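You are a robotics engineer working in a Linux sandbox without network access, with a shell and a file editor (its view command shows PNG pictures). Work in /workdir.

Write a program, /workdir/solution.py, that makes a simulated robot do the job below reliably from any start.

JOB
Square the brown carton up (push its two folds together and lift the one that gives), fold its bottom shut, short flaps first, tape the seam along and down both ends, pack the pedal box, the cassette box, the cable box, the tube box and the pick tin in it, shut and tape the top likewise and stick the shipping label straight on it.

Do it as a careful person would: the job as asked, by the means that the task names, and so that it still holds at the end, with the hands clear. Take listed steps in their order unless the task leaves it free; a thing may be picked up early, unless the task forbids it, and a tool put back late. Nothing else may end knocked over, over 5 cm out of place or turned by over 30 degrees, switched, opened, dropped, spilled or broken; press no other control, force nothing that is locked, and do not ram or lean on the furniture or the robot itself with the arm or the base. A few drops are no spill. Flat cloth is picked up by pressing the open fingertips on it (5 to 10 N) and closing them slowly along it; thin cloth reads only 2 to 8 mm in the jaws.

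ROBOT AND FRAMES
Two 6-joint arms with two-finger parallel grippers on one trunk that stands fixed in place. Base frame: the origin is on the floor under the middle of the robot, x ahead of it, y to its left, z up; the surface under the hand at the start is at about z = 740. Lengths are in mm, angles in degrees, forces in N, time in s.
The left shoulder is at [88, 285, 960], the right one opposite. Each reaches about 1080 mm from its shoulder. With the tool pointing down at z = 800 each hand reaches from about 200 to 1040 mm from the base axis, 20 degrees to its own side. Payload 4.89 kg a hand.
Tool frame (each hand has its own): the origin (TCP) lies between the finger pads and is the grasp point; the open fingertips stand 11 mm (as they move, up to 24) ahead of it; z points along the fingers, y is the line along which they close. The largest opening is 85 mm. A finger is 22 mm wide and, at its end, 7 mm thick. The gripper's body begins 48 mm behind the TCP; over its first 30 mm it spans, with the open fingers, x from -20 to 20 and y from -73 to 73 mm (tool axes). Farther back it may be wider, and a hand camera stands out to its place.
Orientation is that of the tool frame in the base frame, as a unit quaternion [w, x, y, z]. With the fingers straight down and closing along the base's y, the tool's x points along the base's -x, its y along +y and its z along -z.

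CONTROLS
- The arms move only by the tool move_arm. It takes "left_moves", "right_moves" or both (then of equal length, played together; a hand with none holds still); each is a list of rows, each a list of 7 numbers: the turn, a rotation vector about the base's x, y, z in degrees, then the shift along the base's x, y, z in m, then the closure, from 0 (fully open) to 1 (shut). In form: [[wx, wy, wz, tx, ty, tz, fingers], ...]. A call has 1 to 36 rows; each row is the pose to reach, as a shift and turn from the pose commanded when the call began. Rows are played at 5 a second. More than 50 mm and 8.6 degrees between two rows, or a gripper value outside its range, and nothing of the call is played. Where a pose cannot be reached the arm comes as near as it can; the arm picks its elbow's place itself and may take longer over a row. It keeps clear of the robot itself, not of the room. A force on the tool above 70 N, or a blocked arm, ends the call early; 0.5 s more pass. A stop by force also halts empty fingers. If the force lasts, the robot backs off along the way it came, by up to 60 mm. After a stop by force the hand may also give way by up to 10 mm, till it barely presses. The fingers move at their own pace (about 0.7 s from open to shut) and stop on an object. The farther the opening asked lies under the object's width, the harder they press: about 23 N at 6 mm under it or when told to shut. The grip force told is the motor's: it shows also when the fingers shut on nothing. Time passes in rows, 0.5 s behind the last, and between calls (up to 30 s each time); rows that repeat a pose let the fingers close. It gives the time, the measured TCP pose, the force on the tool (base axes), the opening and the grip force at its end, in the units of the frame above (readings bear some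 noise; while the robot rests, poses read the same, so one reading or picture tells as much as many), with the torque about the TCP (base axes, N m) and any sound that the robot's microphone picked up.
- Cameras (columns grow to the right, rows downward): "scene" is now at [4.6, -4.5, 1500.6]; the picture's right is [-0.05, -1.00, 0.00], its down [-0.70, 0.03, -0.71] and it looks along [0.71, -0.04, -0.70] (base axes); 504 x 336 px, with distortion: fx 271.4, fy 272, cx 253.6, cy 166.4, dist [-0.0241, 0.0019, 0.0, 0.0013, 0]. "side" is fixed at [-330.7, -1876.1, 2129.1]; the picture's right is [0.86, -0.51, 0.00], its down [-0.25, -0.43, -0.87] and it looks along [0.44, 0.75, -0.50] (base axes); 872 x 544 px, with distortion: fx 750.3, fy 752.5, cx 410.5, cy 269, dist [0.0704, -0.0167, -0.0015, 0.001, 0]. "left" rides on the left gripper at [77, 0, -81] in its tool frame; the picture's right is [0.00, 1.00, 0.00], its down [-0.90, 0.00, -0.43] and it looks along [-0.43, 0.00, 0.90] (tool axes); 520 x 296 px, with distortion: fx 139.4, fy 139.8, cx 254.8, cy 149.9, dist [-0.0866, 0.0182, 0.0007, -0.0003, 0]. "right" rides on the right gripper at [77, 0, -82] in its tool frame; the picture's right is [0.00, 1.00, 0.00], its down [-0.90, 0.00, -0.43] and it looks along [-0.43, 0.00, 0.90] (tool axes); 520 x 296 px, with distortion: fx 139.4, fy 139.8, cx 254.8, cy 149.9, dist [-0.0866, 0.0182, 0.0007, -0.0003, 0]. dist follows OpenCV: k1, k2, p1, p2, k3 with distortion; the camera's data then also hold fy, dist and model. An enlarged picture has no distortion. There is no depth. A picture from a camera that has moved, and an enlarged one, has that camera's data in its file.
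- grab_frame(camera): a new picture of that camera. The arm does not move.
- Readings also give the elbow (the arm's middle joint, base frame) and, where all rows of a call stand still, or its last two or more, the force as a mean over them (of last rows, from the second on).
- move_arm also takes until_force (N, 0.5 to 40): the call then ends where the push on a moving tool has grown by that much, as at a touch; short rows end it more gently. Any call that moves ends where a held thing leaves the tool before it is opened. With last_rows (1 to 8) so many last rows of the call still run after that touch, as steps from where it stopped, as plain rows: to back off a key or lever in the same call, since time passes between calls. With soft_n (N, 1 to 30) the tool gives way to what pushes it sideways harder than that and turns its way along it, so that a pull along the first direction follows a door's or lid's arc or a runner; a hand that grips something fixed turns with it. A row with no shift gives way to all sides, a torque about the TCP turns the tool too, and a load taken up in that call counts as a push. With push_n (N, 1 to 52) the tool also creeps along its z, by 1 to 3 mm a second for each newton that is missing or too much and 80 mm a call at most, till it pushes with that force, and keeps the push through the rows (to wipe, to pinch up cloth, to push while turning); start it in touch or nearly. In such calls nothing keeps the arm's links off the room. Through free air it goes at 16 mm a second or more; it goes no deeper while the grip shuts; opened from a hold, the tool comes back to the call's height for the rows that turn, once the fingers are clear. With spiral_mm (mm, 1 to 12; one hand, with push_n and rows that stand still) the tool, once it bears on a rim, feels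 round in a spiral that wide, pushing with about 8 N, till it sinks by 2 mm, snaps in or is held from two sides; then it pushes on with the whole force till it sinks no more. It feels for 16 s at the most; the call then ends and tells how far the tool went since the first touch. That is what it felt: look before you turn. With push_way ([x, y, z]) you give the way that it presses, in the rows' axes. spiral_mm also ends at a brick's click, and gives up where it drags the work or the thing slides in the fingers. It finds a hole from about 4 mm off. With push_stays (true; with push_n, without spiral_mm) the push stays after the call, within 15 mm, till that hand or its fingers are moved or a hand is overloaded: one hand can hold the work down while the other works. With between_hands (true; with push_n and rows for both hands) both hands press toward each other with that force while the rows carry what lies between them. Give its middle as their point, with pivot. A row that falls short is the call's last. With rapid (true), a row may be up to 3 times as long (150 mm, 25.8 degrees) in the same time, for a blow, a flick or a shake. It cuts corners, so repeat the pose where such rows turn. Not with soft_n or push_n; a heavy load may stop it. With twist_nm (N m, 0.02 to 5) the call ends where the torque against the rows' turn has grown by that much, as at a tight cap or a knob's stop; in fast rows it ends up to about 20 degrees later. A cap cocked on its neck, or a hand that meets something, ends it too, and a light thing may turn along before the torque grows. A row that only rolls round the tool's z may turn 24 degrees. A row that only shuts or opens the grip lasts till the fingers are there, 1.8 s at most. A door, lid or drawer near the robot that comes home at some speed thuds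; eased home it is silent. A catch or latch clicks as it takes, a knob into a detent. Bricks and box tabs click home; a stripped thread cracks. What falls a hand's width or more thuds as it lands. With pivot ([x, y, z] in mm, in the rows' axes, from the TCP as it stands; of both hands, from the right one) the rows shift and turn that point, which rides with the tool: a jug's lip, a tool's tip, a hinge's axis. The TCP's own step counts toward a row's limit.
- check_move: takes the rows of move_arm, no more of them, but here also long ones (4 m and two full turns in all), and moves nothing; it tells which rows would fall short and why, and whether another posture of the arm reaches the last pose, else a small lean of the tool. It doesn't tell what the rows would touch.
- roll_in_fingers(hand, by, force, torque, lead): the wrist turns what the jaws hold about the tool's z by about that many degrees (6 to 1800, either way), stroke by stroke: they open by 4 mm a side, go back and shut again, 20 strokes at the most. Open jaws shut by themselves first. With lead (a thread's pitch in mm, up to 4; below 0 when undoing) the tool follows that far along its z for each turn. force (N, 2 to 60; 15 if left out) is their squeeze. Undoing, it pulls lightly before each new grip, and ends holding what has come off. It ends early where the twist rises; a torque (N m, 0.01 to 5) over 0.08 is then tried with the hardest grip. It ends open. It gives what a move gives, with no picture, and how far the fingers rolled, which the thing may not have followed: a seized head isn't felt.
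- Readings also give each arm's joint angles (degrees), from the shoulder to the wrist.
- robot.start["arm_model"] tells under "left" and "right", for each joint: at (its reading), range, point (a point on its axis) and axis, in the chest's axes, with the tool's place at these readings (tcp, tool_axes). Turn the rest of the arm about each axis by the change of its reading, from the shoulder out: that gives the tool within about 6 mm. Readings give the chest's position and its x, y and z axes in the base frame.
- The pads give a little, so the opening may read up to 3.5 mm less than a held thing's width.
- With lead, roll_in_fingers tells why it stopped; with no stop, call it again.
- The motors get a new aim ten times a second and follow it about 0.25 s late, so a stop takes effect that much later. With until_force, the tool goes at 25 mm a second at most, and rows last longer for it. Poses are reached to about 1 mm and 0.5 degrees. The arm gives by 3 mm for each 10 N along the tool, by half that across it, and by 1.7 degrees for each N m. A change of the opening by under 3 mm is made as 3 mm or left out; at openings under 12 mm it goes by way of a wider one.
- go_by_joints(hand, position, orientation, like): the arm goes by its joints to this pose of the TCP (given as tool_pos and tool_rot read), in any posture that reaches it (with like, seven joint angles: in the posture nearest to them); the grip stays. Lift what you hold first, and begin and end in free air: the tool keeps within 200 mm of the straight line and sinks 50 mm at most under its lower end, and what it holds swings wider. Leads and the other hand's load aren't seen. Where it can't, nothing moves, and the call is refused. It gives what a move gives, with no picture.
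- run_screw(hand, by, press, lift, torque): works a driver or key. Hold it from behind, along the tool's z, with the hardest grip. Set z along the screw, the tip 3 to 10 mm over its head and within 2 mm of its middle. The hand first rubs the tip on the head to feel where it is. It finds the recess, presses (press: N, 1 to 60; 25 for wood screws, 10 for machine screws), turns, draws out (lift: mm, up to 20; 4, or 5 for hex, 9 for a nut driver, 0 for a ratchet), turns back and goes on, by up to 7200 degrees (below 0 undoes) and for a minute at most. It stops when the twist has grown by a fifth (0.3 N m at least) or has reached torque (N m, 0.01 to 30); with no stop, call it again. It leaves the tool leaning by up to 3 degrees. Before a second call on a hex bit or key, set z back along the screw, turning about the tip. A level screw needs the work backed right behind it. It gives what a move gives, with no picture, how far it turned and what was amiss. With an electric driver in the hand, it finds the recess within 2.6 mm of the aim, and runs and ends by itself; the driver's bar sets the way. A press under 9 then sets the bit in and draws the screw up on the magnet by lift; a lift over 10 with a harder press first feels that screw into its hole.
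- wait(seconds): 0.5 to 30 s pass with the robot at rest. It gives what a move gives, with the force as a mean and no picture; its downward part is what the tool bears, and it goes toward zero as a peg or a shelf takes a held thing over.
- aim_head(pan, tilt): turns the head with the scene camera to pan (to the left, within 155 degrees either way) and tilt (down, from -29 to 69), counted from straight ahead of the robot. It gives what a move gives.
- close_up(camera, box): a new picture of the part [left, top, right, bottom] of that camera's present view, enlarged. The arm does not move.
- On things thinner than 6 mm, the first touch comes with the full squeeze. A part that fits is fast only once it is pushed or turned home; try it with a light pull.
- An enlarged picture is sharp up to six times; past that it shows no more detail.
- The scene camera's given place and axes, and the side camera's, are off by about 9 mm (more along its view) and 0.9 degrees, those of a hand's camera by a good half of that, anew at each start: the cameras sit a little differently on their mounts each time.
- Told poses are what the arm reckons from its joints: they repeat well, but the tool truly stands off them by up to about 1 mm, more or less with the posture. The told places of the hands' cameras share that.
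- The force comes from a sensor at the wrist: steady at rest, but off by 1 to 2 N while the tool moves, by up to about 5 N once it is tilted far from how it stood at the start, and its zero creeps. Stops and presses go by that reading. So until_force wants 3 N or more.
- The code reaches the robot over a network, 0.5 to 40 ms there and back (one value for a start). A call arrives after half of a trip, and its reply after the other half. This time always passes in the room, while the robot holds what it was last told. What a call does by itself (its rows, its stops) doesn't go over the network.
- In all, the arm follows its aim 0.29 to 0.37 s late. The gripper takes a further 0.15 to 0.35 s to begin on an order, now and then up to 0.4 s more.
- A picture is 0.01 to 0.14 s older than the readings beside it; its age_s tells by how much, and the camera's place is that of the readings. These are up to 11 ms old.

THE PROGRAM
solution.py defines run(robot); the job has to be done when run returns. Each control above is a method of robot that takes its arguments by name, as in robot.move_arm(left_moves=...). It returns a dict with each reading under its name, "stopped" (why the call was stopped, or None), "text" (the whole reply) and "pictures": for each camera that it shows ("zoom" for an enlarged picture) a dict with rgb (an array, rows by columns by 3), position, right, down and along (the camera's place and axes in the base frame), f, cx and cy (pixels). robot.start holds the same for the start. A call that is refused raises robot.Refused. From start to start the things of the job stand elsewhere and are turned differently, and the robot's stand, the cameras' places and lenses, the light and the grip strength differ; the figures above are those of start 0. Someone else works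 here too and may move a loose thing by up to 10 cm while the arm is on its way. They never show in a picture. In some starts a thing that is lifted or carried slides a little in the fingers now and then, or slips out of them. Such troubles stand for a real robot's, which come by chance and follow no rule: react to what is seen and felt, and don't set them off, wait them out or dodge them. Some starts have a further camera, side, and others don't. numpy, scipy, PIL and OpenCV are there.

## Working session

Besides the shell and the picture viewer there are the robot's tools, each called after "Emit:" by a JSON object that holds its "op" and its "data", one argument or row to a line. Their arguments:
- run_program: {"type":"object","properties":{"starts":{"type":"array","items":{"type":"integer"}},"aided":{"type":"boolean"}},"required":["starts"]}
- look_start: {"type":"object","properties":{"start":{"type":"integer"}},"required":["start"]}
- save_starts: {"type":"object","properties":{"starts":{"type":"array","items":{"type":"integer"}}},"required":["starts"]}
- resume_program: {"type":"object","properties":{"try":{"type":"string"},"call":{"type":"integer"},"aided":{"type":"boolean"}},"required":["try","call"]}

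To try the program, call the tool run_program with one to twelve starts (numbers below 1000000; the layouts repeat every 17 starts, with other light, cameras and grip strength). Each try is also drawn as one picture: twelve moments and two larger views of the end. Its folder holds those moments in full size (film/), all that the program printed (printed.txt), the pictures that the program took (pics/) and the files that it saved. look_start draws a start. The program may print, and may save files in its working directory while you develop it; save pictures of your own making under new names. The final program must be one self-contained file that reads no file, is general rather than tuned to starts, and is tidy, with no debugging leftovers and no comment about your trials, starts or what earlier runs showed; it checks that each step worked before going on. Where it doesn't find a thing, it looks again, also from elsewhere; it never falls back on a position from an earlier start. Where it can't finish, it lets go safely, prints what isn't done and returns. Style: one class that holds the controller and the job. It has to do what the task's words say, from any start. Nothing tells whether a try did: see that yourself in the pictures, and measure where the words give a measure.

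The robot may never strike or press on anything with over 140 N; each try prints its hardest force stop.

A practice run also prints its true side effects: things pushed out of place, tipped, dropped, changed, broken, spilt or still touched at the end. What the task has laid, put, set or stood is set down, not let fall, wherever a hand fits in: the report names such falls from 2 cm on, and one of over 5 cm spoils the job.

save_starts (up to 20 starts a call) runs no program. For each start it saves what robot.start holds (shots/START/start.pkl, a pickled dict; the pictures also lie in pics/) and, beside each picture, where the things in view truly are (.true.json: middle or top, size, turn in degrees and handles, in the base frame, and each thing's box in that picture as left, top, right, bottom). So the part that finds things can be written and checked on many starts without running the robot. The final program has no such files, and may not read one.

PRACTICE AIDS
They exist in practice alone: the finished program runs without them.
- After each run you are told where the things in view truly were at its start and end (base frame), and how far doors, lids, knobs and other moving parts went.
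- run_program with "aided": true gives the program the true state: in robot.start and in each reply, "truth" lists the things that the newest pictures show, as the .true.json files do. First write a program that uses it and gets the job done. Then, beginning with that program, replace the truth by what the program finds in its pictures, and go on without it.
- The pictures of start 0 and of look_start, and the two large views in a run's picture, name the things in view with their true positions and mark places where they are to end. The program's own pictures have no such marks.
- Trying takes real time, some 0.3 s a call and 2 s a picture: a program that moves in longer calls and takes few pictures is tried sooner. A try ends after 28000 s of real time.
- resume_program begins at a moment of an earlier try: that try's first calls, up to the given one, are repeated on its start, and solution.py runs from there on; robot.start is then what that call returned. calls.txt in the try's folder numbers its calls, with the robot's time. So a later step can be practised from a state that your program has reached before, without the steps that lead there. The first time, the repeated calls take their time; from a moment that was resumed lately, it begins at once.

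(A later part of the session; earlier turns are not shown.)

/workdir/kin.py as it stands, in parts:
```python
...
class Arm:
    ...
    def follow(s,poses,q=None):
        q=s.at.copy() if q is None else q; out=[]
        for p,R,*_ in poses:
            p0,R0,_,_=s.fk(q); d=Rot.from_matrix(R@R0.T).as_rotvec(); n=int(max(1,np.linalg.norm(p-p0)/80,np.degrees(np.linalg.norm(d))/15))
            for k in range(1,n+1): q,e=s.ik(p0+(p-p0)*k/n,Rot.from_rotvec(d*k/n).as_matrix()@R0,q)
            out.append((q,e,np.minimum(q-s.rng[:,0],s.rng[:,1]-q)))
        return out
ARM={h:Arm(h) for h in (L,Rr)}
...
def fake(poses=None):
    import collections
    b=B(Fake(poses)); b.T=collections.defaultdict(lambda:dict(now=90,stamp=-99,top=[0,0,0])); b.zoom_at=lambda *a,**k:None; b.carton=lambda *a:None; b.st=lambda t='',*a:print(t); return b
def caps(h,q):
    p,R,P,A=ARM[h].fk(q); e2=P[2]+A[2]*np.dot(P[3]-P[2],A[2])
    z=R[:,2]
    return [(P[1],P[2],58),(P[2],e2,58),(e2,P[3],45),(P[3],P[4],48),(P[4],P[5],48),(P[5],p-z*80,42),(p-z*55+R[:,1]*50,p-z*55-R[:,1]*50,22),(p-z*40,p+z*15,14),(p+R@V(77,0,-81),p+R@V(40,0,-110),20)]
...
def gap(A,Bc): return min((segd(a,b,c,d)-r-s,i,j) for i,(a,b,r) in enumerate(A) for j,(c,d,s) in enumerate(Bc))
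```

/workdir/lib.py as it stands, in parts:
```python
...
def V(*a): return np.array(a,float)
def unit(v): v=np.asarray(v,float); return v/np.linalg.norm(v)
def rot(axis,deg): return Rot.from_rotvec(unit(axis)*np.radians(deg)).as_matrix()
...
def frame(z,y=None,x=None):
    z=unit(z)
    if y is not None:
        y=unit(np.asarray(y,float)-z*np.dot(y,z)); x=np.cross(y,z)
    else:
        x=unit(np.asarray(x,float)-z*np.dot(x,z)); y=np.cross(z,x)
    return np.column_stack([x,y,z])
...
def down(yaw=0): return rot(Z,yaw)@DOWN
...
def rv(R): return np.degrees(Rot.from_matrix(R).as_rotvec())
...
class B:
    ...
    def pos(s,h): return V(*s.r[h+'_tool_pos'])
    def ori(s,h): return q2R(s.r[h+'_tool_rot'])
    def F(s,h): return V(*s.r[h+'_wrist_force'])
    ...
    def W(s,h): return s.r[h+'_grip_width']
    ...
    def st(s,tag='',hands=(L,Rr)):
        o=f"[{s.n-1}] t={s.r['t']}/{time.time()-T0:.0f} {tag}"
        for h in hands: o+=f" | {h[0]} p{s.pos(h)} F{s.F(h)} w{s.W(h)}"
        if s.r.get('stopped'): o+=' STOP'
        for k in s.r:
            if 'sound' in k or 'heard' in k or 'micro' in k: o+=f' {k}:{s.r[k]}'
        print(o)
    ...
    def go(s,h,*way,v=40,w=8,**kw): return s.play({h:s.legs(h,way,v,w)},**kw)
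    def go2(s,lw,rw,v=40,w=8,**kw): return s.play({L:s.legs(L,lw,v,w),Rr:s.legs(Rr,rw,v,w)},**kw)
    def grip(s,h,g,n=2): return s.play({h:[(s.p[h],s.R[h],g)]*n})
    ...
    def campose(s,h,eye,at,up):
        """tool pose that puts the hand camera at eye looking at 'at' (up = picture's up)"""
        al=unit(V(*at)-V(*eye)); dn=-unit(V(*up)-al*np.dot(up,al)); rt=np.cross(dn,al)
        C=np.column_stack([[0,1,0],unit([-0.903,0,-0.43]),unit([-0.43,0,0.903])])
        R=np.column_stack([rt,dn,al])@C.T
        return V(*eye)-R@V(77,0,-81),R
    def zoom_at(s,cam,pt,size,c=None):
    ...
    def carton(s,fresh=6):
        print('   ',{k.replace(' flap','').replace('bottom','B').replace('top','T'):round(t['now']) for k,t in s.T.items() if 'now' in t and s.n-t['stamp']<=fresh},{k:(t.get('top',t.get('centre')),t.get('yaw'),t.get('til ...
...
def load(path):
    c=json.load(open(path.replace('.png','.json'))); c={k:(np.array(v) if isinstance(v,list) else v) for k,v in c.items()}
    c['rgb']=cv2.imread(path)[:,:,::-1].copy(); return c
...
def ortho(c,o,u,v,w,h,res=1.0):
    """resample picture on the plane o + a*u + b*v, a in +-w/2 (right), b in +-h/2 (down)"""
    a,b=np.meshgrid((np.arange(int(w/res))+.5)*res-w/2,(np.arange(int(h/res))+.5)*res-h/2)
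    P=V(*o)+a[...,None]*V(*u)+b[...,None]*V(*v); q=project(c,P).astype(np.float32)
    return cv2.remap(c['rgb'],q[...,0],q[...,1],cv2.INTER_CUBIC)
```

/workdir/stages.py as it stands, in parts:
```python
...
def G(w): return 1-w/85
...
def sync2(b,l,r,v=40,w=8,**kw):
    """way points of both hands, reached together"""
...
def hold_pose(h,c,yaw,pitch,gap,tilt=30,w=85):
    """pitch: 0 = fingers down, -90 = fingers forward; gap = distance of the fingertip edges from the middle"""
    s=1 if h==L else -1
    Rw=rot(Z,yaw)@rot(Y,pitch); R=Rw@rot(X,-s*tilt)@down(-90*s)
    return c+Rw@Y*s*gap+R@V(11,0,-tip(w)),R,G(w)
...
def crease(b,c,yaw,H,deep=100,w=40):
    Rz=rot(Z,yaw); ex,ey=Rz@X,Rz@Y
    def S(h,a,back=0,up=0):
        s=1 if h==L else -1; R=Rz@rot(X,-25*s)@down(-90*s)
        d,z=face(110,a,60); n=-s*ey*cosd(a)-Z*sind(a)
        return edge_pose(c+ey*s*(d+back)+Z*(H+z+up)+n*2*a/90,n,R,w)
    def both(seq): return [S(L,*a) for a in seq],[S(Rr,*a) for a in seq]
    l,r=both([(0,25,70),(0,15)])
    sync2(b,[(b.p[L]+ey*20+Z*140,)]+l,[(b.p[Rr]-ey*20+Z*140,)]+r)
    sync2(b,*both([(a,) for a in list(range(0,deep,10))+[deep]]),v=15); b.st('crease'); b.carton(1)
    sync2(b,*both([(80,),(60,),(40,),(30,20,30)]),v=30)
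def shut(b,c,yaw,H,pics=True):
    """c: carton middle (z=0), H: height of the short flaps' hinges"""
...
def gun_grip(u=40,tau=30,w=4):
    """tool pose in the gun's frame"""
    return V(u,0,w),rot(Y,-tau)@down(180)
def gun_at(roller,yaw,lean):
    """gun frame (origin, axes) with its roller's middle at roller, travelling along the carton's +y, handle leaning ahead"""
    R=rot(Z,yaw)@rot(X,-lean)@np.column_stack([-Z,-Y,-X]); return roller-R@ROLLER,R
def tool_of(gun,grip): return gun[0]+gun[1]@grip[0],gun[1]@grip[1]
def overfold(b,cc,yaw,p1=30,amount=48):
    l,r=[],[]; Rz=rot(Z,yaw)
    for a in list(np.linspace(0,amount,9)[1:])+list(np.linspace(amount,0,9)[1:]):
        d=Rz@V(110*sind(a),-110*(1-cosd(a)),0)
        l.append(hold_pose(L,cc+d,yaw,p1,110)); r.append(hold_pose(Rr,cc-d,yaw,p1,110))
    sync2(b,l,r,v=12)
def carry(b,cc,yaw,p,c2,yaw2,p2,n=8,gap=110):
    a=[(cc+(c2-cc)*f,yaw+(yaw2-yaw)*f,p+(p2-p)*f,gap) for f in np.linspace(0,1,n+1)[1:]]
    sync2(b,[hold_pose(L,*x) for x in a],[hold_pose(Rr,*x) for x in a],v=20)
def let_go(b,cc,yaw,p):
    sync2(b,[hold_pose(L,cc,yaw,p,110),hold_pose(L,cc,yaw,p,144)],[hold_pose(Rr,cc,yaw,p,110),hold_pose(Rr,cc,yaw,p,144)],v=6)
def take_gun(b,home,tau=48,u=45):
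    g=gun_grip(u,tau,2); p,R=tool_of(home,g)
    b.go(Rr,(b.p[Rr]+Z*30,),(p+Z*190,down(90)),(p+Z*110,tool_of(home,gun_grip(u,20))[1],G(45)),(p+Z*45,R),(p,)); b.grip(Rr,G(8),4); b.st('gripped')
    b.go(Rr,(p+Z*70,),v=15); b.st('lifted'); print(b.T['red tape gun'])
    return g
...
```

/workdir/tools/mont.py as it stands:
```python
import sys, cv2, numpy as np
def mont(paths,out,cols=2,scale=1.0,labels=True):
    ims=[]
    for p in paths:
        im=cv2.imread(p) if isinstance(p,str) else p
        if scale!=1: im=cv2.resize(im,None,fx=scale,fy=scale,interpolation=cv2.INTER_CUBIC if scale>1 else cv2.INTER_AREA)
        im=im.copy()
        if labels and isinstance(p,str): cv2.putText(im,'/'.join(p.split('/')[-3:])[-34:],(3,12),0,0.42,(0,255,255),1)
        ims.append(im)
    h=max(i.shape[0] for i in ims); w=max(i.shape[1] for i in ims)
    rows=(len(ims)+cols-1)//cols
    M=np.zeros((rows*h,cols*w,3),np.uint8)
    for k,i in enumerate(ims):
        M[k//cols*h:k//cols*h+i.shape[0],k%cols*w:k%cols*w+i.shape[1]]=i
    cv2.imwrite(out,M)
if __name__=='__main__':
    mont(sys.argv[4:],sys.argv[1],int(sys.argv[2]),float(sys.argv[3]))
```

View /workdir/tmp/m.png

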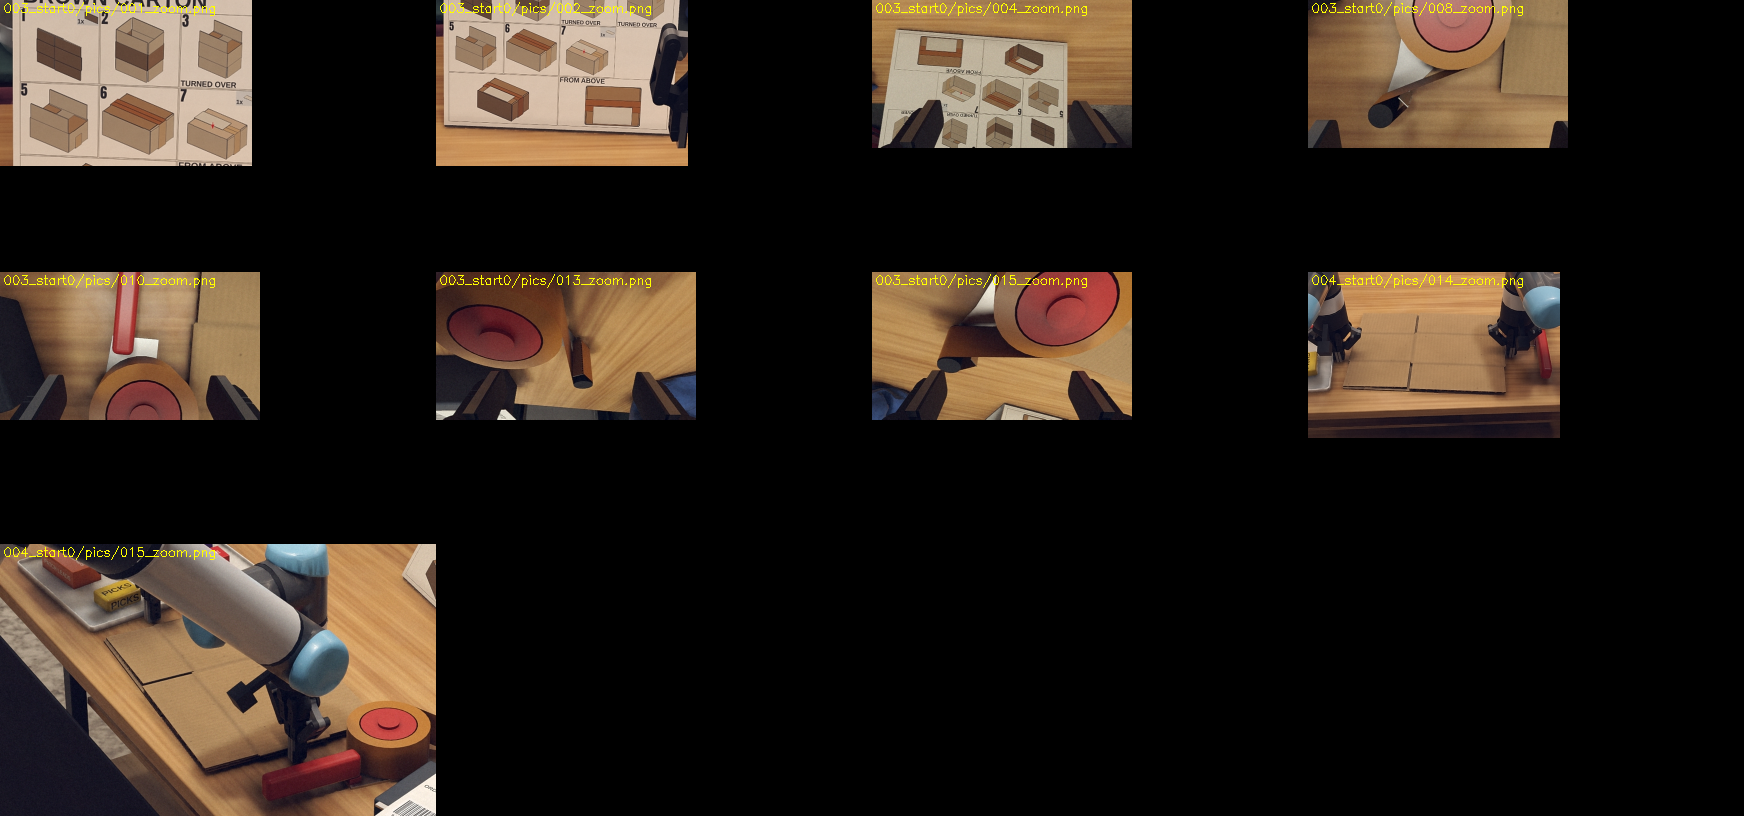

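```bash
cd /workdir && cat > solution.py <<'EOF'
import sys; sys.path.insert(0,'/workdir')
from stages import *
def run(robot,b=None):
    if b is None: b=B(robot)
    p=V(800,60,880); at=p-X*60
    def look(): b.zoom_at(Rr,at,420); print(b.pos(L),b.r['left_tool_rot'],b.W(L))
    b.go2([(p+V(0,150,100),frame(X-Z,x=-Y)),(p,frame(X,x=-Y))],[b.campose(Rr,at+Z*420+Y*-1,at,-Y)]); look()
    for w in (60,40,0):
        b.go(L,(p,frame(X,x=Z),G(w))); b.grip(L,G(w),3); look()
if __name__=='__main__':
    from kin import *
    b=fake(); run(None,b)
EOF
python3 solution.py
```

```text
   FAKE call 1 | l j4 margin 34 err 0 low 780 at [800.  60. 880.] | r j3 margin 14 err 122 low 999 at [ 740.   94. 1194.]
[800.  60. 880.] [-0.5000000000000002, 0.5, -0.49999999999999983, 0.4999999999999999] 85.0
   FAKE call 2 | l j6 margin -5 err 0 low 780 at [800.  60. 880.]
   FAKE call 3 | l j6 margin -5 err 0 low 780 at [800.  60. 880.]
[800.  60. 880.] [-7.206864592052216e-17, 0.7071067811865477, -5.3608345508522265e-17, 0.7071067811865475] 60.00000000000001
   FAKE call 4 | l j6 margin -5 err 0 low 780 at [800.  60. 880.]
   FAKE call 5 | l j6 margin -5 err 0 low 780 at [800.  60. 880.]
[800.  60. 880.] [2.2033533289089243e-17, 0.7071067811865477, 3.730894811921874e-17, 0.7071067811865475] 40.0
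   FAKE call 6 | l j6 margin -5 err 0 low 780 at [800.  60. 880.]
   FAKE call 7 | l j6 margin -5 err 0 low 780 at [800.  60. 880.]
[800.  60. 880.] [2.2033533289089243e-17, 0.7071067811865477, 3.730894811921874e-17, 0.7071067811865475] 0.0
```

```bash
cd /workdir && cat > solution.py <<'EOF'
import sys; sys.path.insert(0,'/workdir')
from stages import *
def run(robot,b=None):
    if b is None: b=B(robot)
    b.cams=pickle.load(open('/workdir/shots/0/start.pkl','rb'))['pictures']
    p=V(470,-380,900); d=unit(p-b.cams['side']['position']); z=unit(-Z-d*np.dot(-Z,d)); at=p-z*70; out=[]
    def look(): c=b.zoom_at('side',at,480); out.append((c,b.pos(Rr),b.ori(Rr),b.W(Rr)))
    b.go(Rr,(p,frame(z,y=d))); look()
    for w in (62,42,0):
        b.go(Rr,(p,frame(z,x=-d),G(w))); b.grip(Rr,G(w),3); look()
    pickle.dump(out,open('grip.pkl','wb'))
if __name__=='__main__':
    from kin import *
    b=fake(); run(None,b)
EOF
python3 solution.py
```

```text
(no output)
```

Emit:
{"op": "run_program", "data": {
  "starts": [0]
}}

```text
start 0: the program ran to its end; ended at 13 s after 11 calls; force stops 0; side effects: none; picture: runs/031_start0/film.png
truly, at the start (base frame, mm): pedal box middle [830.0, 388.0, 764.0], turned -84.0 degrees; brown carton inside top [718.0, 59.0, 818.0], turned -93.0 degrees; cassette box middle [740.0, 383.0, 780.0], turned -89.0 degrees; cable box middle [645.0, 387.0, 759.0], turned -83.0 degrees; tube box middle [807.0, 275.0, 762.0], turned 1.0 degrees; pick tin middle [667.0, 273.0, 755.0], turned 7.0 degrees; shipping label middle [735.0, -451.0, 815.0], turned -74.0 degrees; brown carton right bottom flap middle [670.0, -124.0, 744.0], turned to -0.0 degrees (shut 90.0, open 0.0); brown carton back bottom flap middle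 [667.0, -89.0, 751.0], turned to 0.0 degrees (shut 90.0, open 0.0); red tape gun middle [756.0, -267.0, 769.0], turned -5.0 degrees; brown carton back wall middle [756.0, -93.0, 751.0], turned to 178.0 degrees (shut 90.0, open 0.0); white order tray middle [738.0, 343.0, 746.0], turned -87.0 degrees; brown carton back top flap middle [845.0, -97.0, 751.0], turned to 0.0 degrees (shut 90.0, open 0.0); brown carton front bottom flap middle [674.0, 61.0, 742.0], turned to 0.0 degrees (shut 90.0, open 0.0); label feeder middle [738.0, -451.0, 777.0], turned -74.0 degrees; brown carton left bottom flap middle [680.0, 96.0, 748.0], turned to 0.0 degrees (shut 90.0, open 0.0)
truly, at the end (base frame, mm): pedal box middle [830.0, 388.0, 764.0], turned -84.0 degrees; brown carton inside top [718.0, 59.0, 818.0], turned -93.0 degrees; cassette box middle [740.0, 383.0, 780.0], turned -89.0 degrees; cable box middle [645.0, 387.0, 759.0], turned -83.0 degrees; tube box middle [807.0, 275.0, 762.0], turned 1.0 degrees; pick tin middle [667.0, 273.0, 755.0], turned 7.0 degrees; shipping label middle [735.0, -451.0, 815.0], turned -74.0 degrees; label feeder middle [738.0, -451.0, 777.0], turned -74.0 degrees; white order tray middle [738.0, 343.0, 746.0], turned -87.0 degrees; red tape gun middle [756.0, -267.0, 769.0], turned -5.0 degrees; brown carton right bottom flap middle [670.0, -124.0, 744.0], turned to -0.0 degrees (shut 90.0, open 0.0); brown carton back bottom flap middle [667.0, -89.0, 751.0], turned to 0.0 degrees (shut 90.0, open 0.0); brown carton right wall middle [754.0, -128.0, 744.0], turned to 2.0 degrees (shut 90.0, open 0.0); brown carton back wall middle [756.0, -93.0, 751.0], turned to 178.0 degrees (shut 90.0, open 0.0)
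truly, parts that move: brown carton right bottom flap turns from 90 (shut) to 0 (open) degrees: -0 at the start, -0 to -0 on the way, -0 at the end; brown carton back bottom flap turns from 90 (shut) to 0 (open) degrees: 0 at the start, 0 to 0 on the way, 0 at the end; brown carton back wall turns from 90 (shut) to 0 (open) degrees: 178 at the start, 178 to 178 on the way, 178 at the end; brown carton back top flap turns from 90 (shut) to 0 (open) degrees: 0 at the start, 0 to 0 on the way, 0 at the end; brown carton front bottom flap turns from 90 (shut) to 0 (open) degrees: 0 at the start, 0 to 0 on the way, 0 at the end; brown carton left bottom flap turns from 90 (shut) to 0 (open) degrees: 0 at the start, 0 to 0 on the way, 0 at the end; brown carton right wall turns from 90 (shut) to 0 (open) degrees: 2 at the start, 2 to 2 on the way, 2 at the end
```

```bash
cd /workdir && cat > tmp/o.py <<'EOF'
import sys; sys.path.insert(0,'/workdir')
from lib import *
import glob
f=glob.glob('runs/031_start0/**/grip.pkl',recursive=True)+glob.glob('grip.pkl'); out=pickle.load(open(f[0],'rb')); ims=[]
for i,(c,p,R,w) in enumerate(out):
    u=R[:,0] if i==0 else R[:,1]
    res=.62; W,H=210,240
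    im=ortho(c,p-R[:,2]*80,u,R[:,2],W,H,res)[:,:,::-1]; im=(255*(im/255.)**.55).astype(np.uint8).copy()
    for a in range(-100,101,20):
        x=int((a+W/2)/res); cv2.putText(im,str(a),(x-10,10),0,.3,(0,255,255))
        for v in range(-180,40,20): cv2.circle(im,(x,int((v+80+H/2)/res)),1,(0,255,255),-1)
    for v in range(-180,40,20): cv2.putText(im,str(v),(0,int((v+80+H/2)/res)+4),0,.3,(0,255,255))
    ims.append(im); print(w)
cv2.imwrite('tmp/m.png',np.hstack(ims))
EOF
python3 tmp/o.py
```

```text
85.1
62.4
41.9
0.0
```

View /workdir/tmp/m.png

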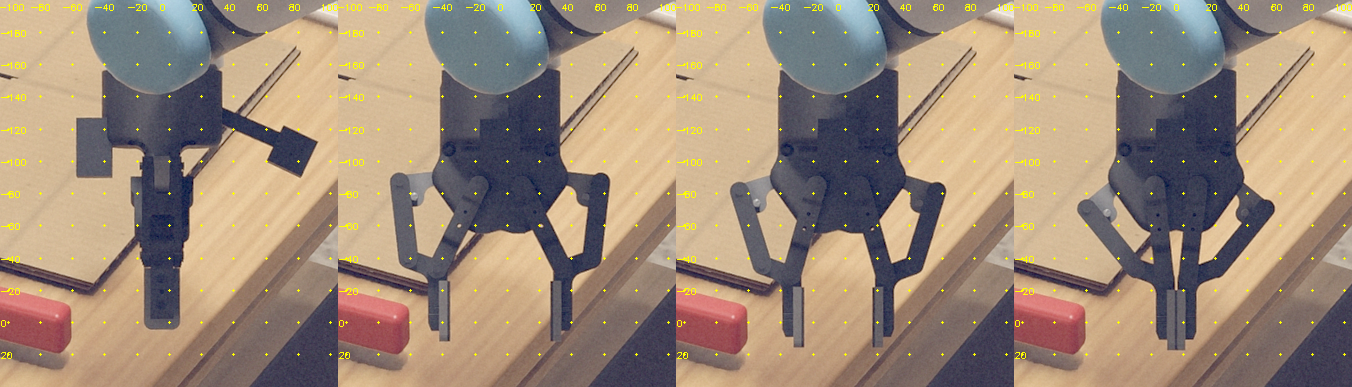

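```bash
cd /workdir
python3 tools/mont.py tmp/m.png 2 1 $(ls runs/030_start0/pics/*zoom.png | tail -2)
```

```text
(no output)
```

View /workdir/tmp/m.png

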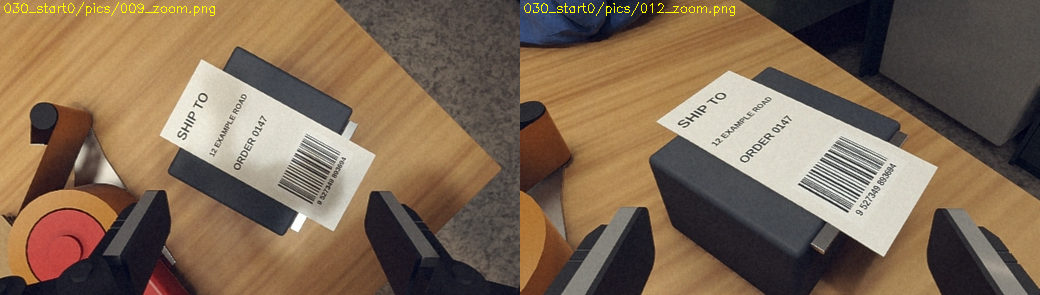

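```bash
cd /workdir && cat > tmp/t2.py <<'EOF'
import sys; sys.path.insert(0,'/workdir')
from stages import *
from kin import *
import itertools
g=gun_grip(45,48,2); b=fake()
ql=ARM[L].follow([(V(699,28,946),down(-90)),b.campose(L,V(750,360,1000),V(705,130,870),Z)])[-1][0]
for y,z,l in ((135,895,32),(142,860,32)):
    qr=ARM[Rr].follow([(V(700,-276,950),down(90)),tool_of(gun_at(V(705,-145,866),0,-20),g),tool_of(gun_at(V(705,y,z),0,l),g)])[-1][0]
    print('calib',gap(caps(L,ql),caps(Rr,qr)))
def guncaps(gun):
    o,R=gun; P=lambda u,v,w=0:o+R@V(u,v,w)
    return [(P(-58,0),P(70,0),18),(P(128,27,-8),P(128,27,8),56),(P(233,-33,-20),P(233,-33,20),14),(P(180,0),P(225,-25),28)]
res={}
for yaw in (22,28,34):
  Rz=rot(Z,yaw); cases=[]
  for cx in (620,740):
    for top in (921,850):
        c=V(cx,-10,top); way=[(-126,-55,-15),(-100,10,0),(0,10,5),(60,10,20),(114,10,40),(126,-10,55),(126,-60,58),(126,-66,40)]
        guns=[gun_at(c+Rz@V(0,y,z),yaw,l) for y,z,l in way]
        out=ARM[Rr].follow([(V(700,-276,950),down(90))]+[tool_of(x,g) for x in guns])[1:]
        print(yaw,cx,top,'right err',max(o[1] for o in out).round(),'margin',np.min([o[2] for o in out],0).round())
        cases.append((c,[caps(Rr,o[0])+guncaps(x) for o,x in zip(out[2:],guns[2:])]))
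  best=[]
  for ey,out,left,spin in itertools.product((20,50,80),(20,30,40,50),(-10,10,25,40),(0,-90,-170)):
    R=Rz@rot(Y,out)@rot(X,-left)@down(spin); worst=999; m=999
    for c,obs in cases:
        p=c+Rz@V(60,ey,0)-R@V(0,0,24)+Z*5
        q,e,mm=ARM[L].follow([(c+Z*60,down(-90)),(p,R)])[-1]
        if e>1 or mm.min()<8 or q[2]<15: worst=-999; break
        A=caps(L,q); worst=min(worst,min(gap(A,o)[0] for o in obs))
        if worst<-5: break
    best.append((round(worst),ey,out,left,spin))
  print(yaw,sorted(best)[::-1][:6])
EOF
time python3 tmp/t2.py
```

```text
calib (np.float64(104.32043493049525), 8, 6)
calib (np.float64(84.01996250891634), 8, 6)
22 620 921 right err 0.0 margin [109.  62.  52. 112.  14. 165.]
22 620 850 right err 0.0 margin [109.  57.  48. 101.  14. 165.]
22 740 921 right err 0.0 margin [116.  53.  50. 118.  17. 164.]
22 740 850 right err 0.0 margin [116.  48.  52. 109.  17. 164.]
22 [(17, 50, 50, 25, -90), (10, 50, 50, 25, 0), (10, 50, 50, 25, -170), (9, 80, 50, 25, -90), (8, 80, 50, 25, -170), (8, 20, 40, 25, -170)]
28 620 921 right err 0.0 margin [108.  66.  57. 117.  16. 160.]
28 620 850 right err 0.0 margin [108.  60.  53. 106.  16. 160.]
28 740 921 right err 0.0 margin [116.  57.  61. 116.  20. 155.]
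28 740 850 right err 0.0 margin [116.  52.  62. 110.  20. 155.]
28 [(21, 20, 50, 25, -170), (17, 50, 50, 25, -90), (14, 20, 40, 25, -170), (13, 80, 40, 10, -170), (13, 50, 40, 10, -170), (11, 20, 30, 10, -170)]
34 620 921 right err 0.0 margin [107.  69.  62. 109.  19. 154.]
34 620 850 right err 0.0 margin [107.  62.  56. 102.  19. 154.]
34 740 921 right err 0.0 margin [115.  62.  71. 103.  24. 147.]
34 740 850 right err 0.0 margin [115.  56.  72.  97.  24. 147.]
34 [(23, 20, 40, 10, -170), (22, 80, 50, 10, -170), (21, 20, 50, 25, -170), (20, 50, 50, 10, -170), (19, 80, 50, 10, -90), (18, 50, 40, 10, -170)]
real	0m17.721s
user	0m17.819s
sys	0m0.052s
```

```bash
cd /workdir && ls runs/028_start0/film | tail -3; python3 -c "
import cv2
im=cv2.imread('runs/028_start0/film.png'); cv2.imwrite('tmp/m.png',im[520:]); print(im.shape)"
```

```text
09_121s.png
10_124s.png
11_124s.png
(1000, 1280, 3)
```

View /workdir/tmp/m.png

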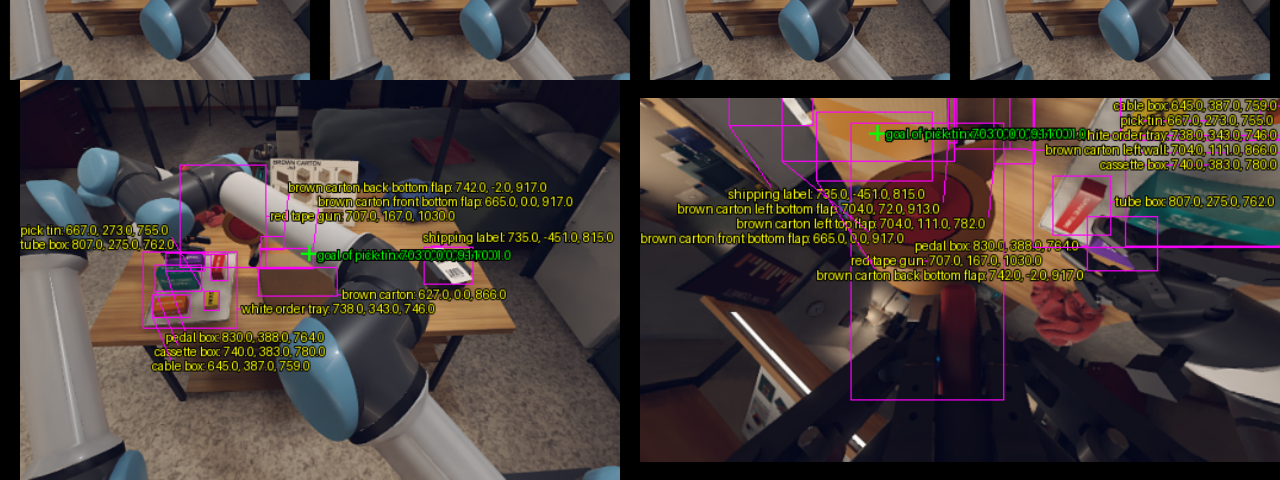

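```bash
cd /workdir && python3 - <<'EOF'
s=open('stages.py').read()
s=s.replace("sync2(b,[(b.p[L]+ey*20+Z*140,)]+l,[(b.p[Rr]-ey*20+Z*140,)]+r)","sync2(b,l,r)")
open('stages.py','w').write(s)
EOF
cat > solution.py <<'EOF'
import sys; sys.path.insert(0,'/workdir')
from stages import *
def run(robot,b=None):
    if b is None: b=B(robot)
    b.cams=pickle.load(open('/workdir/shots/0/start.pkl','rb'))['pictures']
    b.g[L]=b.g[Rr]=0; cc=V(700,0,887); yaw=28; Rz=rot(Z,yaw)
    for h in (L,Rr): b.p[h],b.R[h],_=hold_pose(h,cc,0,30,110)
    overfold(b,cc,0); c=V(680,0,0)
    carry(b,cc,0,30,c+Z*880,yaw,30); carry(b,c+Z*880,yaw,30,c+Z*866,yaw,30,n=3); let_go(b,c+Z*866,yaw,30); b.carton(1)
    c=V(*b.T['inside']['top'][:2],0); print(c,b.T['inside'])
    shut(b,c,yaw,913); c=V(*b.T['inside']['top'][:2],0); print(c,b.T['inside'])
    g=take_gun(b,(V(661,-276,769),rot(Z,-5)))
    top=c+Z*921
    def P(y,z,l): return tool_of(gun_at(top+Rz@V(0,y,z),yaw,l),g)
    b.go(Rr,(b.p[Rr]+Z*100,),P(-170,20,-15),P(-145,-55,-15)); b.st('before wall'); F0=b.F(Rr)
    def rep(t): print(t,'F',Rz.T@(b.F(Rr)-F0),b.T['inside']['top'],[l for l in b.r['text'].split('\n') if 'heard' in l])
    b.go(Rr,P(-122,-55,-15),v=6); rep('wall')
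    b.go(Rr,P(-122,-8,-15),P(-119,4,-12),P(-110,10,-8),P(-25,10,0),v=10); rep('top')
    print(b.r['left_joint angles'],b.r['right_joint angles'])
if __name__=='__main__':
    from kin import *
    b=fake({h:[hold_pose(h,V(700,0,887),0,30,110)] for h in (L,Rr)}); b.T['inside']=dict(top=[680,0,0]); run(None,b)
EOF
python3 solution.py
```

```text
[680.   0.   0.] {'top': [680, 0, 0]}
crease
pivot
long1
B presses
long2
held
[680.   0.   0.] {'top': [680, 0, 0]}
   FAKE call 15 | r j6 margin 0 err 0 low 859 at [ 706. -280.  771.]
   FAKE call 16 | r j6 margin 0 err 0 low 859 at [ 706. -280.  771.]
gripped
   FAKE call 17 | r j6 margin 0 err 0 low 873 at [ 706. -280.  841.]
lifted
{'now': 90, 'stamp': -99, 'top': [0, 0, 0]}
   FAKE call 18 | r j6 margin 0 err 0 low 962 at [ 784. -200. 1039.]
before wall
wall F [0. 0. 0.] [680, 0, 0] []
top F [0. 0. 0.] [680, 0, 0] []
[np.float64(16.358326779168245), np.float64(27.01135936463476), np.float64(0.0), np.float64(94.94537835207919), np.float64(140.00717900066124), np.float64(72.41080622225842), np.float64(-42.82508536144612)] [np.float64(16.809043946568675), np.float64(16.689552878873407), np.float64(0.0), np.float64(93.34858913271323), np.float64(151.50532246681325), np.float64(82.53198848714621), np.float64(-8.359928499364376)]
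```

Emit:
{"op": "resume_program", "data": {
  "try": "012_start0",
  "call": 14,
  "aided": true
}}

```text
start 0: the program ran to its end; ended at 98 s after 21 calls; force stops 0; side effects: wj carton back bottom is still touched; wj carton front bottom is still touched; wj gun is still touched; picture: runs/032_start0/film.png
truly, at the start (base frame, mm): pedal box middle [830.0, 388.0, 764.0], turned -84.0 degrees; brown carton inside top [718.0, 59.0, 818.0], turned -93.0 degrees; cassette box middle [740.0, 383.0, 780.0], turned -89.0 degrees; cable box middle [645.0, 387.0, 759.0], turned -83.0 degrees; tube box middle [807.0, 275.0, 762.0], turned 1.0 degrees; pick tin middle [667.0, 273.0, 755.0], turned 7.0 degrees; shipping label middle [735.0, -451.0, 815.0], turned -74.0 degrees; brown carton right bottom flap middle [670.0, -124.0, 744.0], turned to -0.0 degrees (shut 90.0, open 0.0); brown carton back bottom flap middle [667.0, -89.0, 751.0], turned to 0.0 degrees (shut 90.0, open 0.0); red tape gun middle [756.0, -267.0, 769.0], turned -5.0 degrees; brown carton back wall middle [756.0, -93.0, 751.0], turned to 178.0 degrees (shut 90.0, open 0.0); white order tray middle [738.0, 343.0, 746.0], turned -87.0 degrees; brown carton back top flap middle [845.0, -97.0, 751.0], turned to 0.0 degrees (shut 90.0, open 0.0); brown carton front bottom flap middle [674.0, 61.0, 742.0], turned to 0.0 degrees (shut 90.0, open 0.0); label feeder middle [738.0, -451.0, 777.0], turned -74.0 degrees; brown carton left bottom flap middle [680.0, 96.0, 748.0], turned to 0.0 degrees (shut 90.0, open 0.0)
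truly, at the end (base frame, mm): brown carton middle [618.0, -29.0, 866.0], turned -60.0 degrees; pedal box middle [830.0, 388.0, 764.0], turned -84.0 degrees; brown carton inside top [685.0, 9.0, 911.0], turned -60.0 degrees; cassette box middle [740.0, 383.0, 780.0], turned -89.0 degrees; cable box middle [645.0, 387.0, 759.0], turned -83.0 degrees; tube box middle [807.0, 275.0, 762.0], turned 1.0 degrees; pick tin middle [667.0, 273.0, 755.0], turned 7.0 degrees; shipping label middle [735.0, -451.0, 815.0], turned -74.0 degrees; brown carton front bottom flap middle [651.0, -10.0, 917.0], turned to 90.0 degrees (shut 90.0, open 0.0); brown carton left bottom flap middle [649.0, 72.0, 913.0], turned to 89.7 degrees (shut 90.0, open 0.0); brown carton back bottom flap middle [720.0, 26.0, 917.0], turned to 89.9 degrees (shut 90.0, open 0.0); red tape gun middle [721.0, -60.0, 1072.0], turned 39.0 degrees; brown carton right bottom flap middle [722.0, -56.0, 913.0], turned to 89.7 degrees (shut 90.0, open 0.0); brown carton left wall middle [630.0, 105.0, 866.0], turned to 89.2 degrees (shut 90.0, open 0.0); brown carton back wall middle [753.0, 45.0, 866.0], turned to 90.8 degrees (shut 90.0, open 0.0); brown carton right wall middle [741.0, -89.0, 866.0], turned to 89.2 degrees (shut 90.0, open 0.0)
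truly, parts that move: brown carton right bottom flap turns from 90 (shut) to 0 (open) degrees: -0 at the start, -0 to 99.9 on the way, 89.7 at the end; brown carton back bottom flap turns from 90 (shut) to 0 (open) degrees: 0 at the start, -0.3 to 89.9 on the way, 89.9 at the end; brown carton back wall turns from 90 (shut) to 0 (open) degrees: 178 at the start, 89.2 to 178 on the way, 90.8 at the end; brown carton back top flap turns from 90 (shut) to 0 (open) degrees: 0 at the start, 0 to 3.7 on the way, 3.7 at the end; brown carton front bottom flap turns from 90 (shut) to 0 (open) degrees: 0 at the start, -0.1 to 90.3 on the way, 90 at the end; brown carton left bottom flap turns from 90 (shut) to 0 (open) degrees: 0 at the start, 0 to 98.2 on the way, 89.7 at the end; brown carton left wall turns from 90 (shut) to 0 (open) degrees: 88.5 at the start, 87.4 to 90.8 on the way, 89.2 at the end; brown carton right wall turns from 90 (shut) to 0 (open) degrees: 88.5 at the start, 87.4 to 90.8 on the way, 89.2 at the end
'back wall': 93, 'back B': 0, 'front B': 0, 'back T': 0} {'brown carton': ([612.0, -30.0, 866.0], -61.0, 90), 'inside': ([679.0, 6.0, 911.0], -61.0, None)}
[11] t=64.7/37 long1 | l p[714.2  22.5 916.2] F[1.3 0.1 5.2] w85.1 | r p[683.6 -48.9 946.6] F[-2.5 -2.3  5.7] w0.0
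    {'left wall': 87, 'right wall': 87, 'right B': 98, 'left B': 98, 'back wall': 93, 'back B': 0, 'front B': 87, 'back T': 4, 'front T': -1} {'brown carton': ([618.0, -28.0, 866.0], -61.0, 90), 'inside': ([685.0, 9.0, 911.0], -61.0, None)}
[12] t=68.5/41 B presses | l p[ 729.3   63.1 1007.3] F[ 0.5 -1.  -0.2] w35.5 | r p[684.5 -48.8 942.5] F[-1.8 -1.7 12. ] w0.0
    {'left wall': 87, 'right wall': 87, 'right B': 90, 'left B': 90, 'right T': 0, 'back wall': 93, 'back B': 0, 'front B': 90, 'front T': -1} {'brown carton': ([618.0, -28.0, 866.0], -61.0, 90), 'inside': ([685.0, 9.0, 911.0], -61.0, None)}
[13] t=73.6/46 long2 | l p[665.3  28.3 945. ] F[ 1.5 -2.6  4.6] w36.0 | r p[684.4 -48.7 942.5] F[-1.3 -0.8 11.6] w0.0
    {'left wall': 88, 'right wall': 88, 'right B': 90, 'left B': 90, 'right T': 0, 'back wall': 92, 'back B': 89, 'front B': 90, 'front T': -1} {'brown carton': ([618.0, -29.0, 866.0], -61.0, 90), 'inside': ([685.0, 9.0, 911.0], -61.0, None)}
[14] t=75.5/48 held | l p[665.6  28.2 946.1] F[ 0.7 -1.2  6.9] w36.0 | r p[ 754.9 -180.5 1018. ] F[ 0.5 -1.6  0.6] w0.0
    {'left wall': 88, 'right wall': 88, 'right B': 90, 'left B': 90, 'left T': 0, 'back wall': 92, 'back B': 88, 'front B': 88, 'front T': -1} {'brown carton': ([618.0, -30.0, 866.0], -61.0, 90), 'inside': ([685.0, 8.0, 911.0], -61.0, None)}
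[685.   8.   0.] {'name': 'brown carton inside', 'top': [685.0, 8.0, 911.0], 'size': [208.0, 138.0], 'yaw': -61.0, 'stamp': 15}
[17] t=83.2/57 gripped | l p[665.5  28.3 946.1] F[ 0.7 -1.7  6.8] w36.0 | r p[ 705.9 -280.4  770.9] F[-1.9  1.2  0. ] w22.4
[18] t=84.9/60 lifted | l p[665.6  28.3 946.1] F[ 0.6 -1.7  6.5] w36.0 | r p[ 705.9 -280.3  840.4] F[-1.1  1.4 -5.3] w22.4
{'name': 'red tape gun', 'centre': [756.0, -268.0, 838.0], 'size': [307.0, 125.0, 58.0], 'yaw': -5.0, 'tilt': 0, 'foot_top_z': [809.0, 868.0], 'handles': [[661.0, -277.0, 838.0]], 'stamp': 18}
[19] t=91.0/69 before wall | l p[665.6  28.4 946. ] F[ 0.5 -1.9  7. ] w36.0 | r p[ 790.  -192.1 1038.5] F[-0.2 -0.4 -3.7] w22.4
wall F [ 0.4 -3.7 -0.4] [685.0, 8.0, 911.0] []
top F [ 0.5 -0.6  7.1] [685.0, 9.0, 911.0] ['heard: rip, rip, rip']
[16.1, 26.7, 0.0, 95.1, 139.8, 72.3, -43.4] [17.3, 17.7, 0.0, 91.9, 151.3, 82.8, -7.8]
```

```bash
cd /workdir && tail -3 runs/032_start0/calls.txt && cat > solution.py <<'EOF'
import sys; sys.path.insert(0,'/workdir')
from stages import *
import itertools,re
def run(robot,b=None):
    if b is None: b=B(robot)
    yaw=29; Rz=rot(Z,yaw); top=V(685,9,921); g=gun_grip(45,48,2)
    def P(y,z,l): return tool_of(gun_at(top+Rz@V(0,y,z),yaw,l),g)
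    def rows(h,ps): return [[*map(float,rv(q[1]@b.R[h].T)),*map(float,(q[0]-b.p[h])/1000),0.9] for q in ps]
    way=[(-25,10,0)]*3+[(20,10,8),(60,10,20),(114,10,40),(126,-10,55),(126,-60,58),(126,-66,40),(160,-60,45)]
    for ey,out,left,spin in itertools.product((20,70),(20,35,50),(0,15,30),(-90,-170)):
        R=Rz@rot(Y,out)@rot(X,-left)@down(spin); p=top+Rz@V(60,ey,0)-R@V(0,0,24)
        l=[(b.p[L]+Z*30+Rz@V(30,40,0),b.R[L]),(p+Z*30,R)]+[(p,R)]*(len(way)-2)
        r=robot.check_move(left_moves=rows(L,l),right_moves=rows(Rr,[P(*w) for w in way]))
        t=r['text']; print(ey,out,left,spin,' '.join(t.split())[:230] if (ey,out,left)==(20,20,0) else re.findall(r'(left|right|row \d+|other arm|short by [\d.]+)',t)[:6])
EOF
```

```text
33 91.0 s move_arm
34 92.5 s move_arm
35 97.8 s move_arm
```

Emit:
{"op": "resume_program", "data": {
  "try": "032_start0",
  "call": 35
}}

```text
start 0: the program ran to its end; ended at 98 s after 36 calls; force stops 0; side effects: wj carton back bottom is still touched; wj carton front bottom is still touched; wj gun is still touched; picture: runs/033_start0/film.png
truly, at the start (base frame, mm): pedal box middle [830.0, 388.0, 764.0], turned -84.0 degrees; brown carton inside top [718.0, 59.0, 818.0], turned -93.0 degrees; cassette box middle [740.0, 383.0, 780.0], turned -89.0 degrees; cable box middle [645.0, 387.0, 759.0], turned -83.0 degrees; tube box middle [807.0, 275.0, 762.0], turned 1.0 degrees; pick tin middle [667.0, 273.0, 755.0], turned 7.0 degrees; shipping label middle [735.0, -451.0, 815.0], turned -74.0 degrees; brown carton right bottom flap middle [670.0, -124.0, 744.0], turned to -0.0 degrees (shut 90.0, open 0.0); brown carton back bottom flap middle [667.0, -89.0, 751.0], turned to 0.0 degrees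 (shut 90.0, open 0.0); red tape gun middle [756.0, -267.0, 769.0], turned -5.0 degrees; brown carton back wall middle [756.0, -93.0, 751.0], turned to 178.0 degrees (shut 90.0, open 0.0); white order tray middle [738.0, 343.0, 746.0], turned -87.0 degrees; brown carton back top flap middle [845.0, -97.0, 751.0], turned to 0.0 degrees (shut 90.0, open 0.0); brown carton front bottom flap middle [674.0, 61.0, 742.0], turned to 0.0 degrees (shut 90.0, open 0.0); label feeder middle [738.0, -451.0, 777.0], turned -74.0 degrees; brown carton left bottom flap middle [680.0, 96.0, 748.0], turned to 0.0 degrees (shut 90.0, open 0.0)
truly, at the end (base frame, mm): brown carton middle [618.0, -29.0, 866.0], turned -60.0 degrees; pedal box middle [830.0, 388.0, 764.0], turned -84.0 degrees; brown carton inside top [685.0, 9.0, 911.0], turned -60.0 degrees; cassette box middle [740.0, 383.0, 780.0], turned -89.0 degrees; cable box middle [645.0, 387.0, 759.0], turned -83.0 degrees; tube box middle [807.0, 275.0, 762.0], turned 1.0 degrees; pick tin middle [667.0, 273.0, 755.0], turned 7.0 degrees; shipping label middle [735.0, -451.0, 815.0], turned -74.0 degrees; brown carton front bottom flap middle [651.0, -10.0, 917.0], turned to 90.0 degrees (shut 90.0, open 0.0); brown carton left bottom flap middle [649.0, 72.0, 913.0], turned to 89.7 degrees (shut 90.0, open 0.0); brown carton back bottom flap middle [720.0, 26.0, 917.0], turned to 89.9 degrees (shut 90.0, open 0.0); red tape gun middle [721.0, -59.0, 1072.0], turned 39.0 degrees; brown carton right bottom flap middle [722.0, -56.0, 913.0], turned to 89.7 degrees (shut 90.0, open 0.0); brown carton left wall middle [630.0, 105.0, 866.0], turned to 89.2 degrees (shut 90.0, open 0.0); brown carton back wall middle [753.0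, 45.0, 866.0], turned to 90.8 degrees (shut 90.0, open 0.0); brown carton right wall middle [741.0, -89.0, 866.0], turned to 89.2 degrees (shut 90.0, open 0.0)
truly, parts that move: brown carton right bottom flap turns from 90 (shut) to 0 (open) degrees: -0 at the start, -0 to 99.9 on the way, 89.7 at the end; brown carton back bottom flap turns from 90 (shut) to 0 (open) degrees: 0 at the start, -0.3 to 89.9 on the way, 89.9 at the end; brown carton back wall turns from 90 (shut) to 0 (open) degrees: 178 at the start, 89.2 to 178 on the way, 90.8 at the end; brown carton back top flap turns from 90 (shut) to 0 (open) degrees: 0 at the start, 0 to 3.7 on the way, 3.7 at the end; brown carton front bottom flap turns from 90 (shut) to 0 (open) degrees: 0 at the start, -0.1 to 90.3 on the way, 90 at the end; brown carton left bottom flap turns from 90 (shut) to 0 (open) degrees: 0 at the start, 0 to 98.2 on the way, 89.7 at the end; brown carton left wall turns from 90 (shut) to 0 (open) degrees: 88.5 at the start, 87.4 to 90.8 on the way, 89.2 at the end; brown carton right wall turns from 90 (shut) to 0 (open) degrees: 88.5 at the start, 87.4 to 90.8 on the way, 89.2 at the end
(row 6: the arm would meet the other arm; short by 63.0 mm and 11.0 degrees; no clear posture reaches the last pose from here; it does with the tool turned by [-6.0, -12.0, -7.0] deg
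20 20 15 -90 ['right', 'row 6', 'row 6', 'other arm', 'short by 46.0']
20 20 15 -170 ['right', 'row 6', 'row 6', 'other arm', 'short by 46.0']
20 20 30 -90 ['right', 'row 6', 'row 6', 'other arm', 'short by 23.0']
20 20 30 -170 ['right', 'row 6', 'row 6', 'other arm', 'short by 25.0']
20 35 0 -90 ['right', 'row 6', 'row 6', 'other arm', 'short by 69.0']
20 35 0 -170 ['right', 'row 6', 'row 6', 'other arm', 'short by 69.0']
20 35 15 -90 ['right', 'row 6', 'row 6', 'other arm', 'short by 60.0']
20 35 15 -170 ['right', 'row 6', 'row 6', 'other arm', 'short by 60.0']
20 35 30 -90 ['right', 'row 6', 'row 6', 'other arm', 'short by 49.0']
20 35 30 -170 ['right', 'row 6', 'row 6', 'other arm', 'short by 49.0']
20 50 0 -90 ['left', 'row 2', 'row 2', 'short by 6.0', 'right', 'row 6']
20 50 0 -170 ['left', 'row 2', 'row 2', 'short by 5.0', 'right', 'row 6']
20 50 15 -90 ['right', 'row 6', 'row 6', 'other arm', 'short by 58.0']
20 50 15 -170 ['right', 'row 6', 'row 6', 'other arm', 'short by 58.0']
20 50 30 -90 ['right', 'row 6', 'row 6', 'other arm', 'short by 54.0']
20 50 30 -170 ['right', 'row 6', 'row 6', 'other arm', 'short by 54.0']
70 20 0 -90 ['right', 'row 6', 'row 6', 'other arm', 'short by 52.0']
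70 20 0 -170 ['right', 'row 6', 'row 6', 'other arm', 'short by 52.0']
70 20 15 -90 ['right', 'row 6', 'row 6', 'other arm', 'short by 20.0']
70 20 15 -170 ['right', 'row 6', 'row 6', 'other arm', 'short by 21.0']
70 20 30 -90 []
70 20 30 -170 []
70 35 0 -90 ['right', 'row 6', 'row 6', 'other arm', 'short by 63.0']
70 35 0 -170 ['right', 'row 6', 'row 6', 'other arm', 'short by 63.0']
70 35 15 -90 ['right', 'row 6', 'row 6', 'other arm', 'short by 53.0']
70 35 15 -170 ['right', 'row 6', 'row 6', 'other arm', 'short by 53.0']
70 35 30 -90 ['right', 'row 6', 'row 6', 'other arm', 'short by 33.0']
70 35 30 -170 ['right', 'row 6', 'row 6', 'other arm', 'short by 33.0']
70 50 0 -90 ['right', 'row 6', 'row 6', 'other arm', 'short by 48.0']
70 50 0 -170 ['right', 'row 6', 'row 6', 'other arm', 'short by 48.0']
70 50 15 -90 ['right', 'row 6', 'row 6', 'other arm', 'short by 56.0']
70 50 15 -170 ['right', 'row 6', 'row 6', 'other arm', 'short by 56.0']
70 50 30 -90 ['right', 'row 6', 'row 6', 'other arm', 'short by 46.0']
70 50 30 -170 ['right', 'row 6', 'row 6', 'other arm', 'short by 46.0']
```

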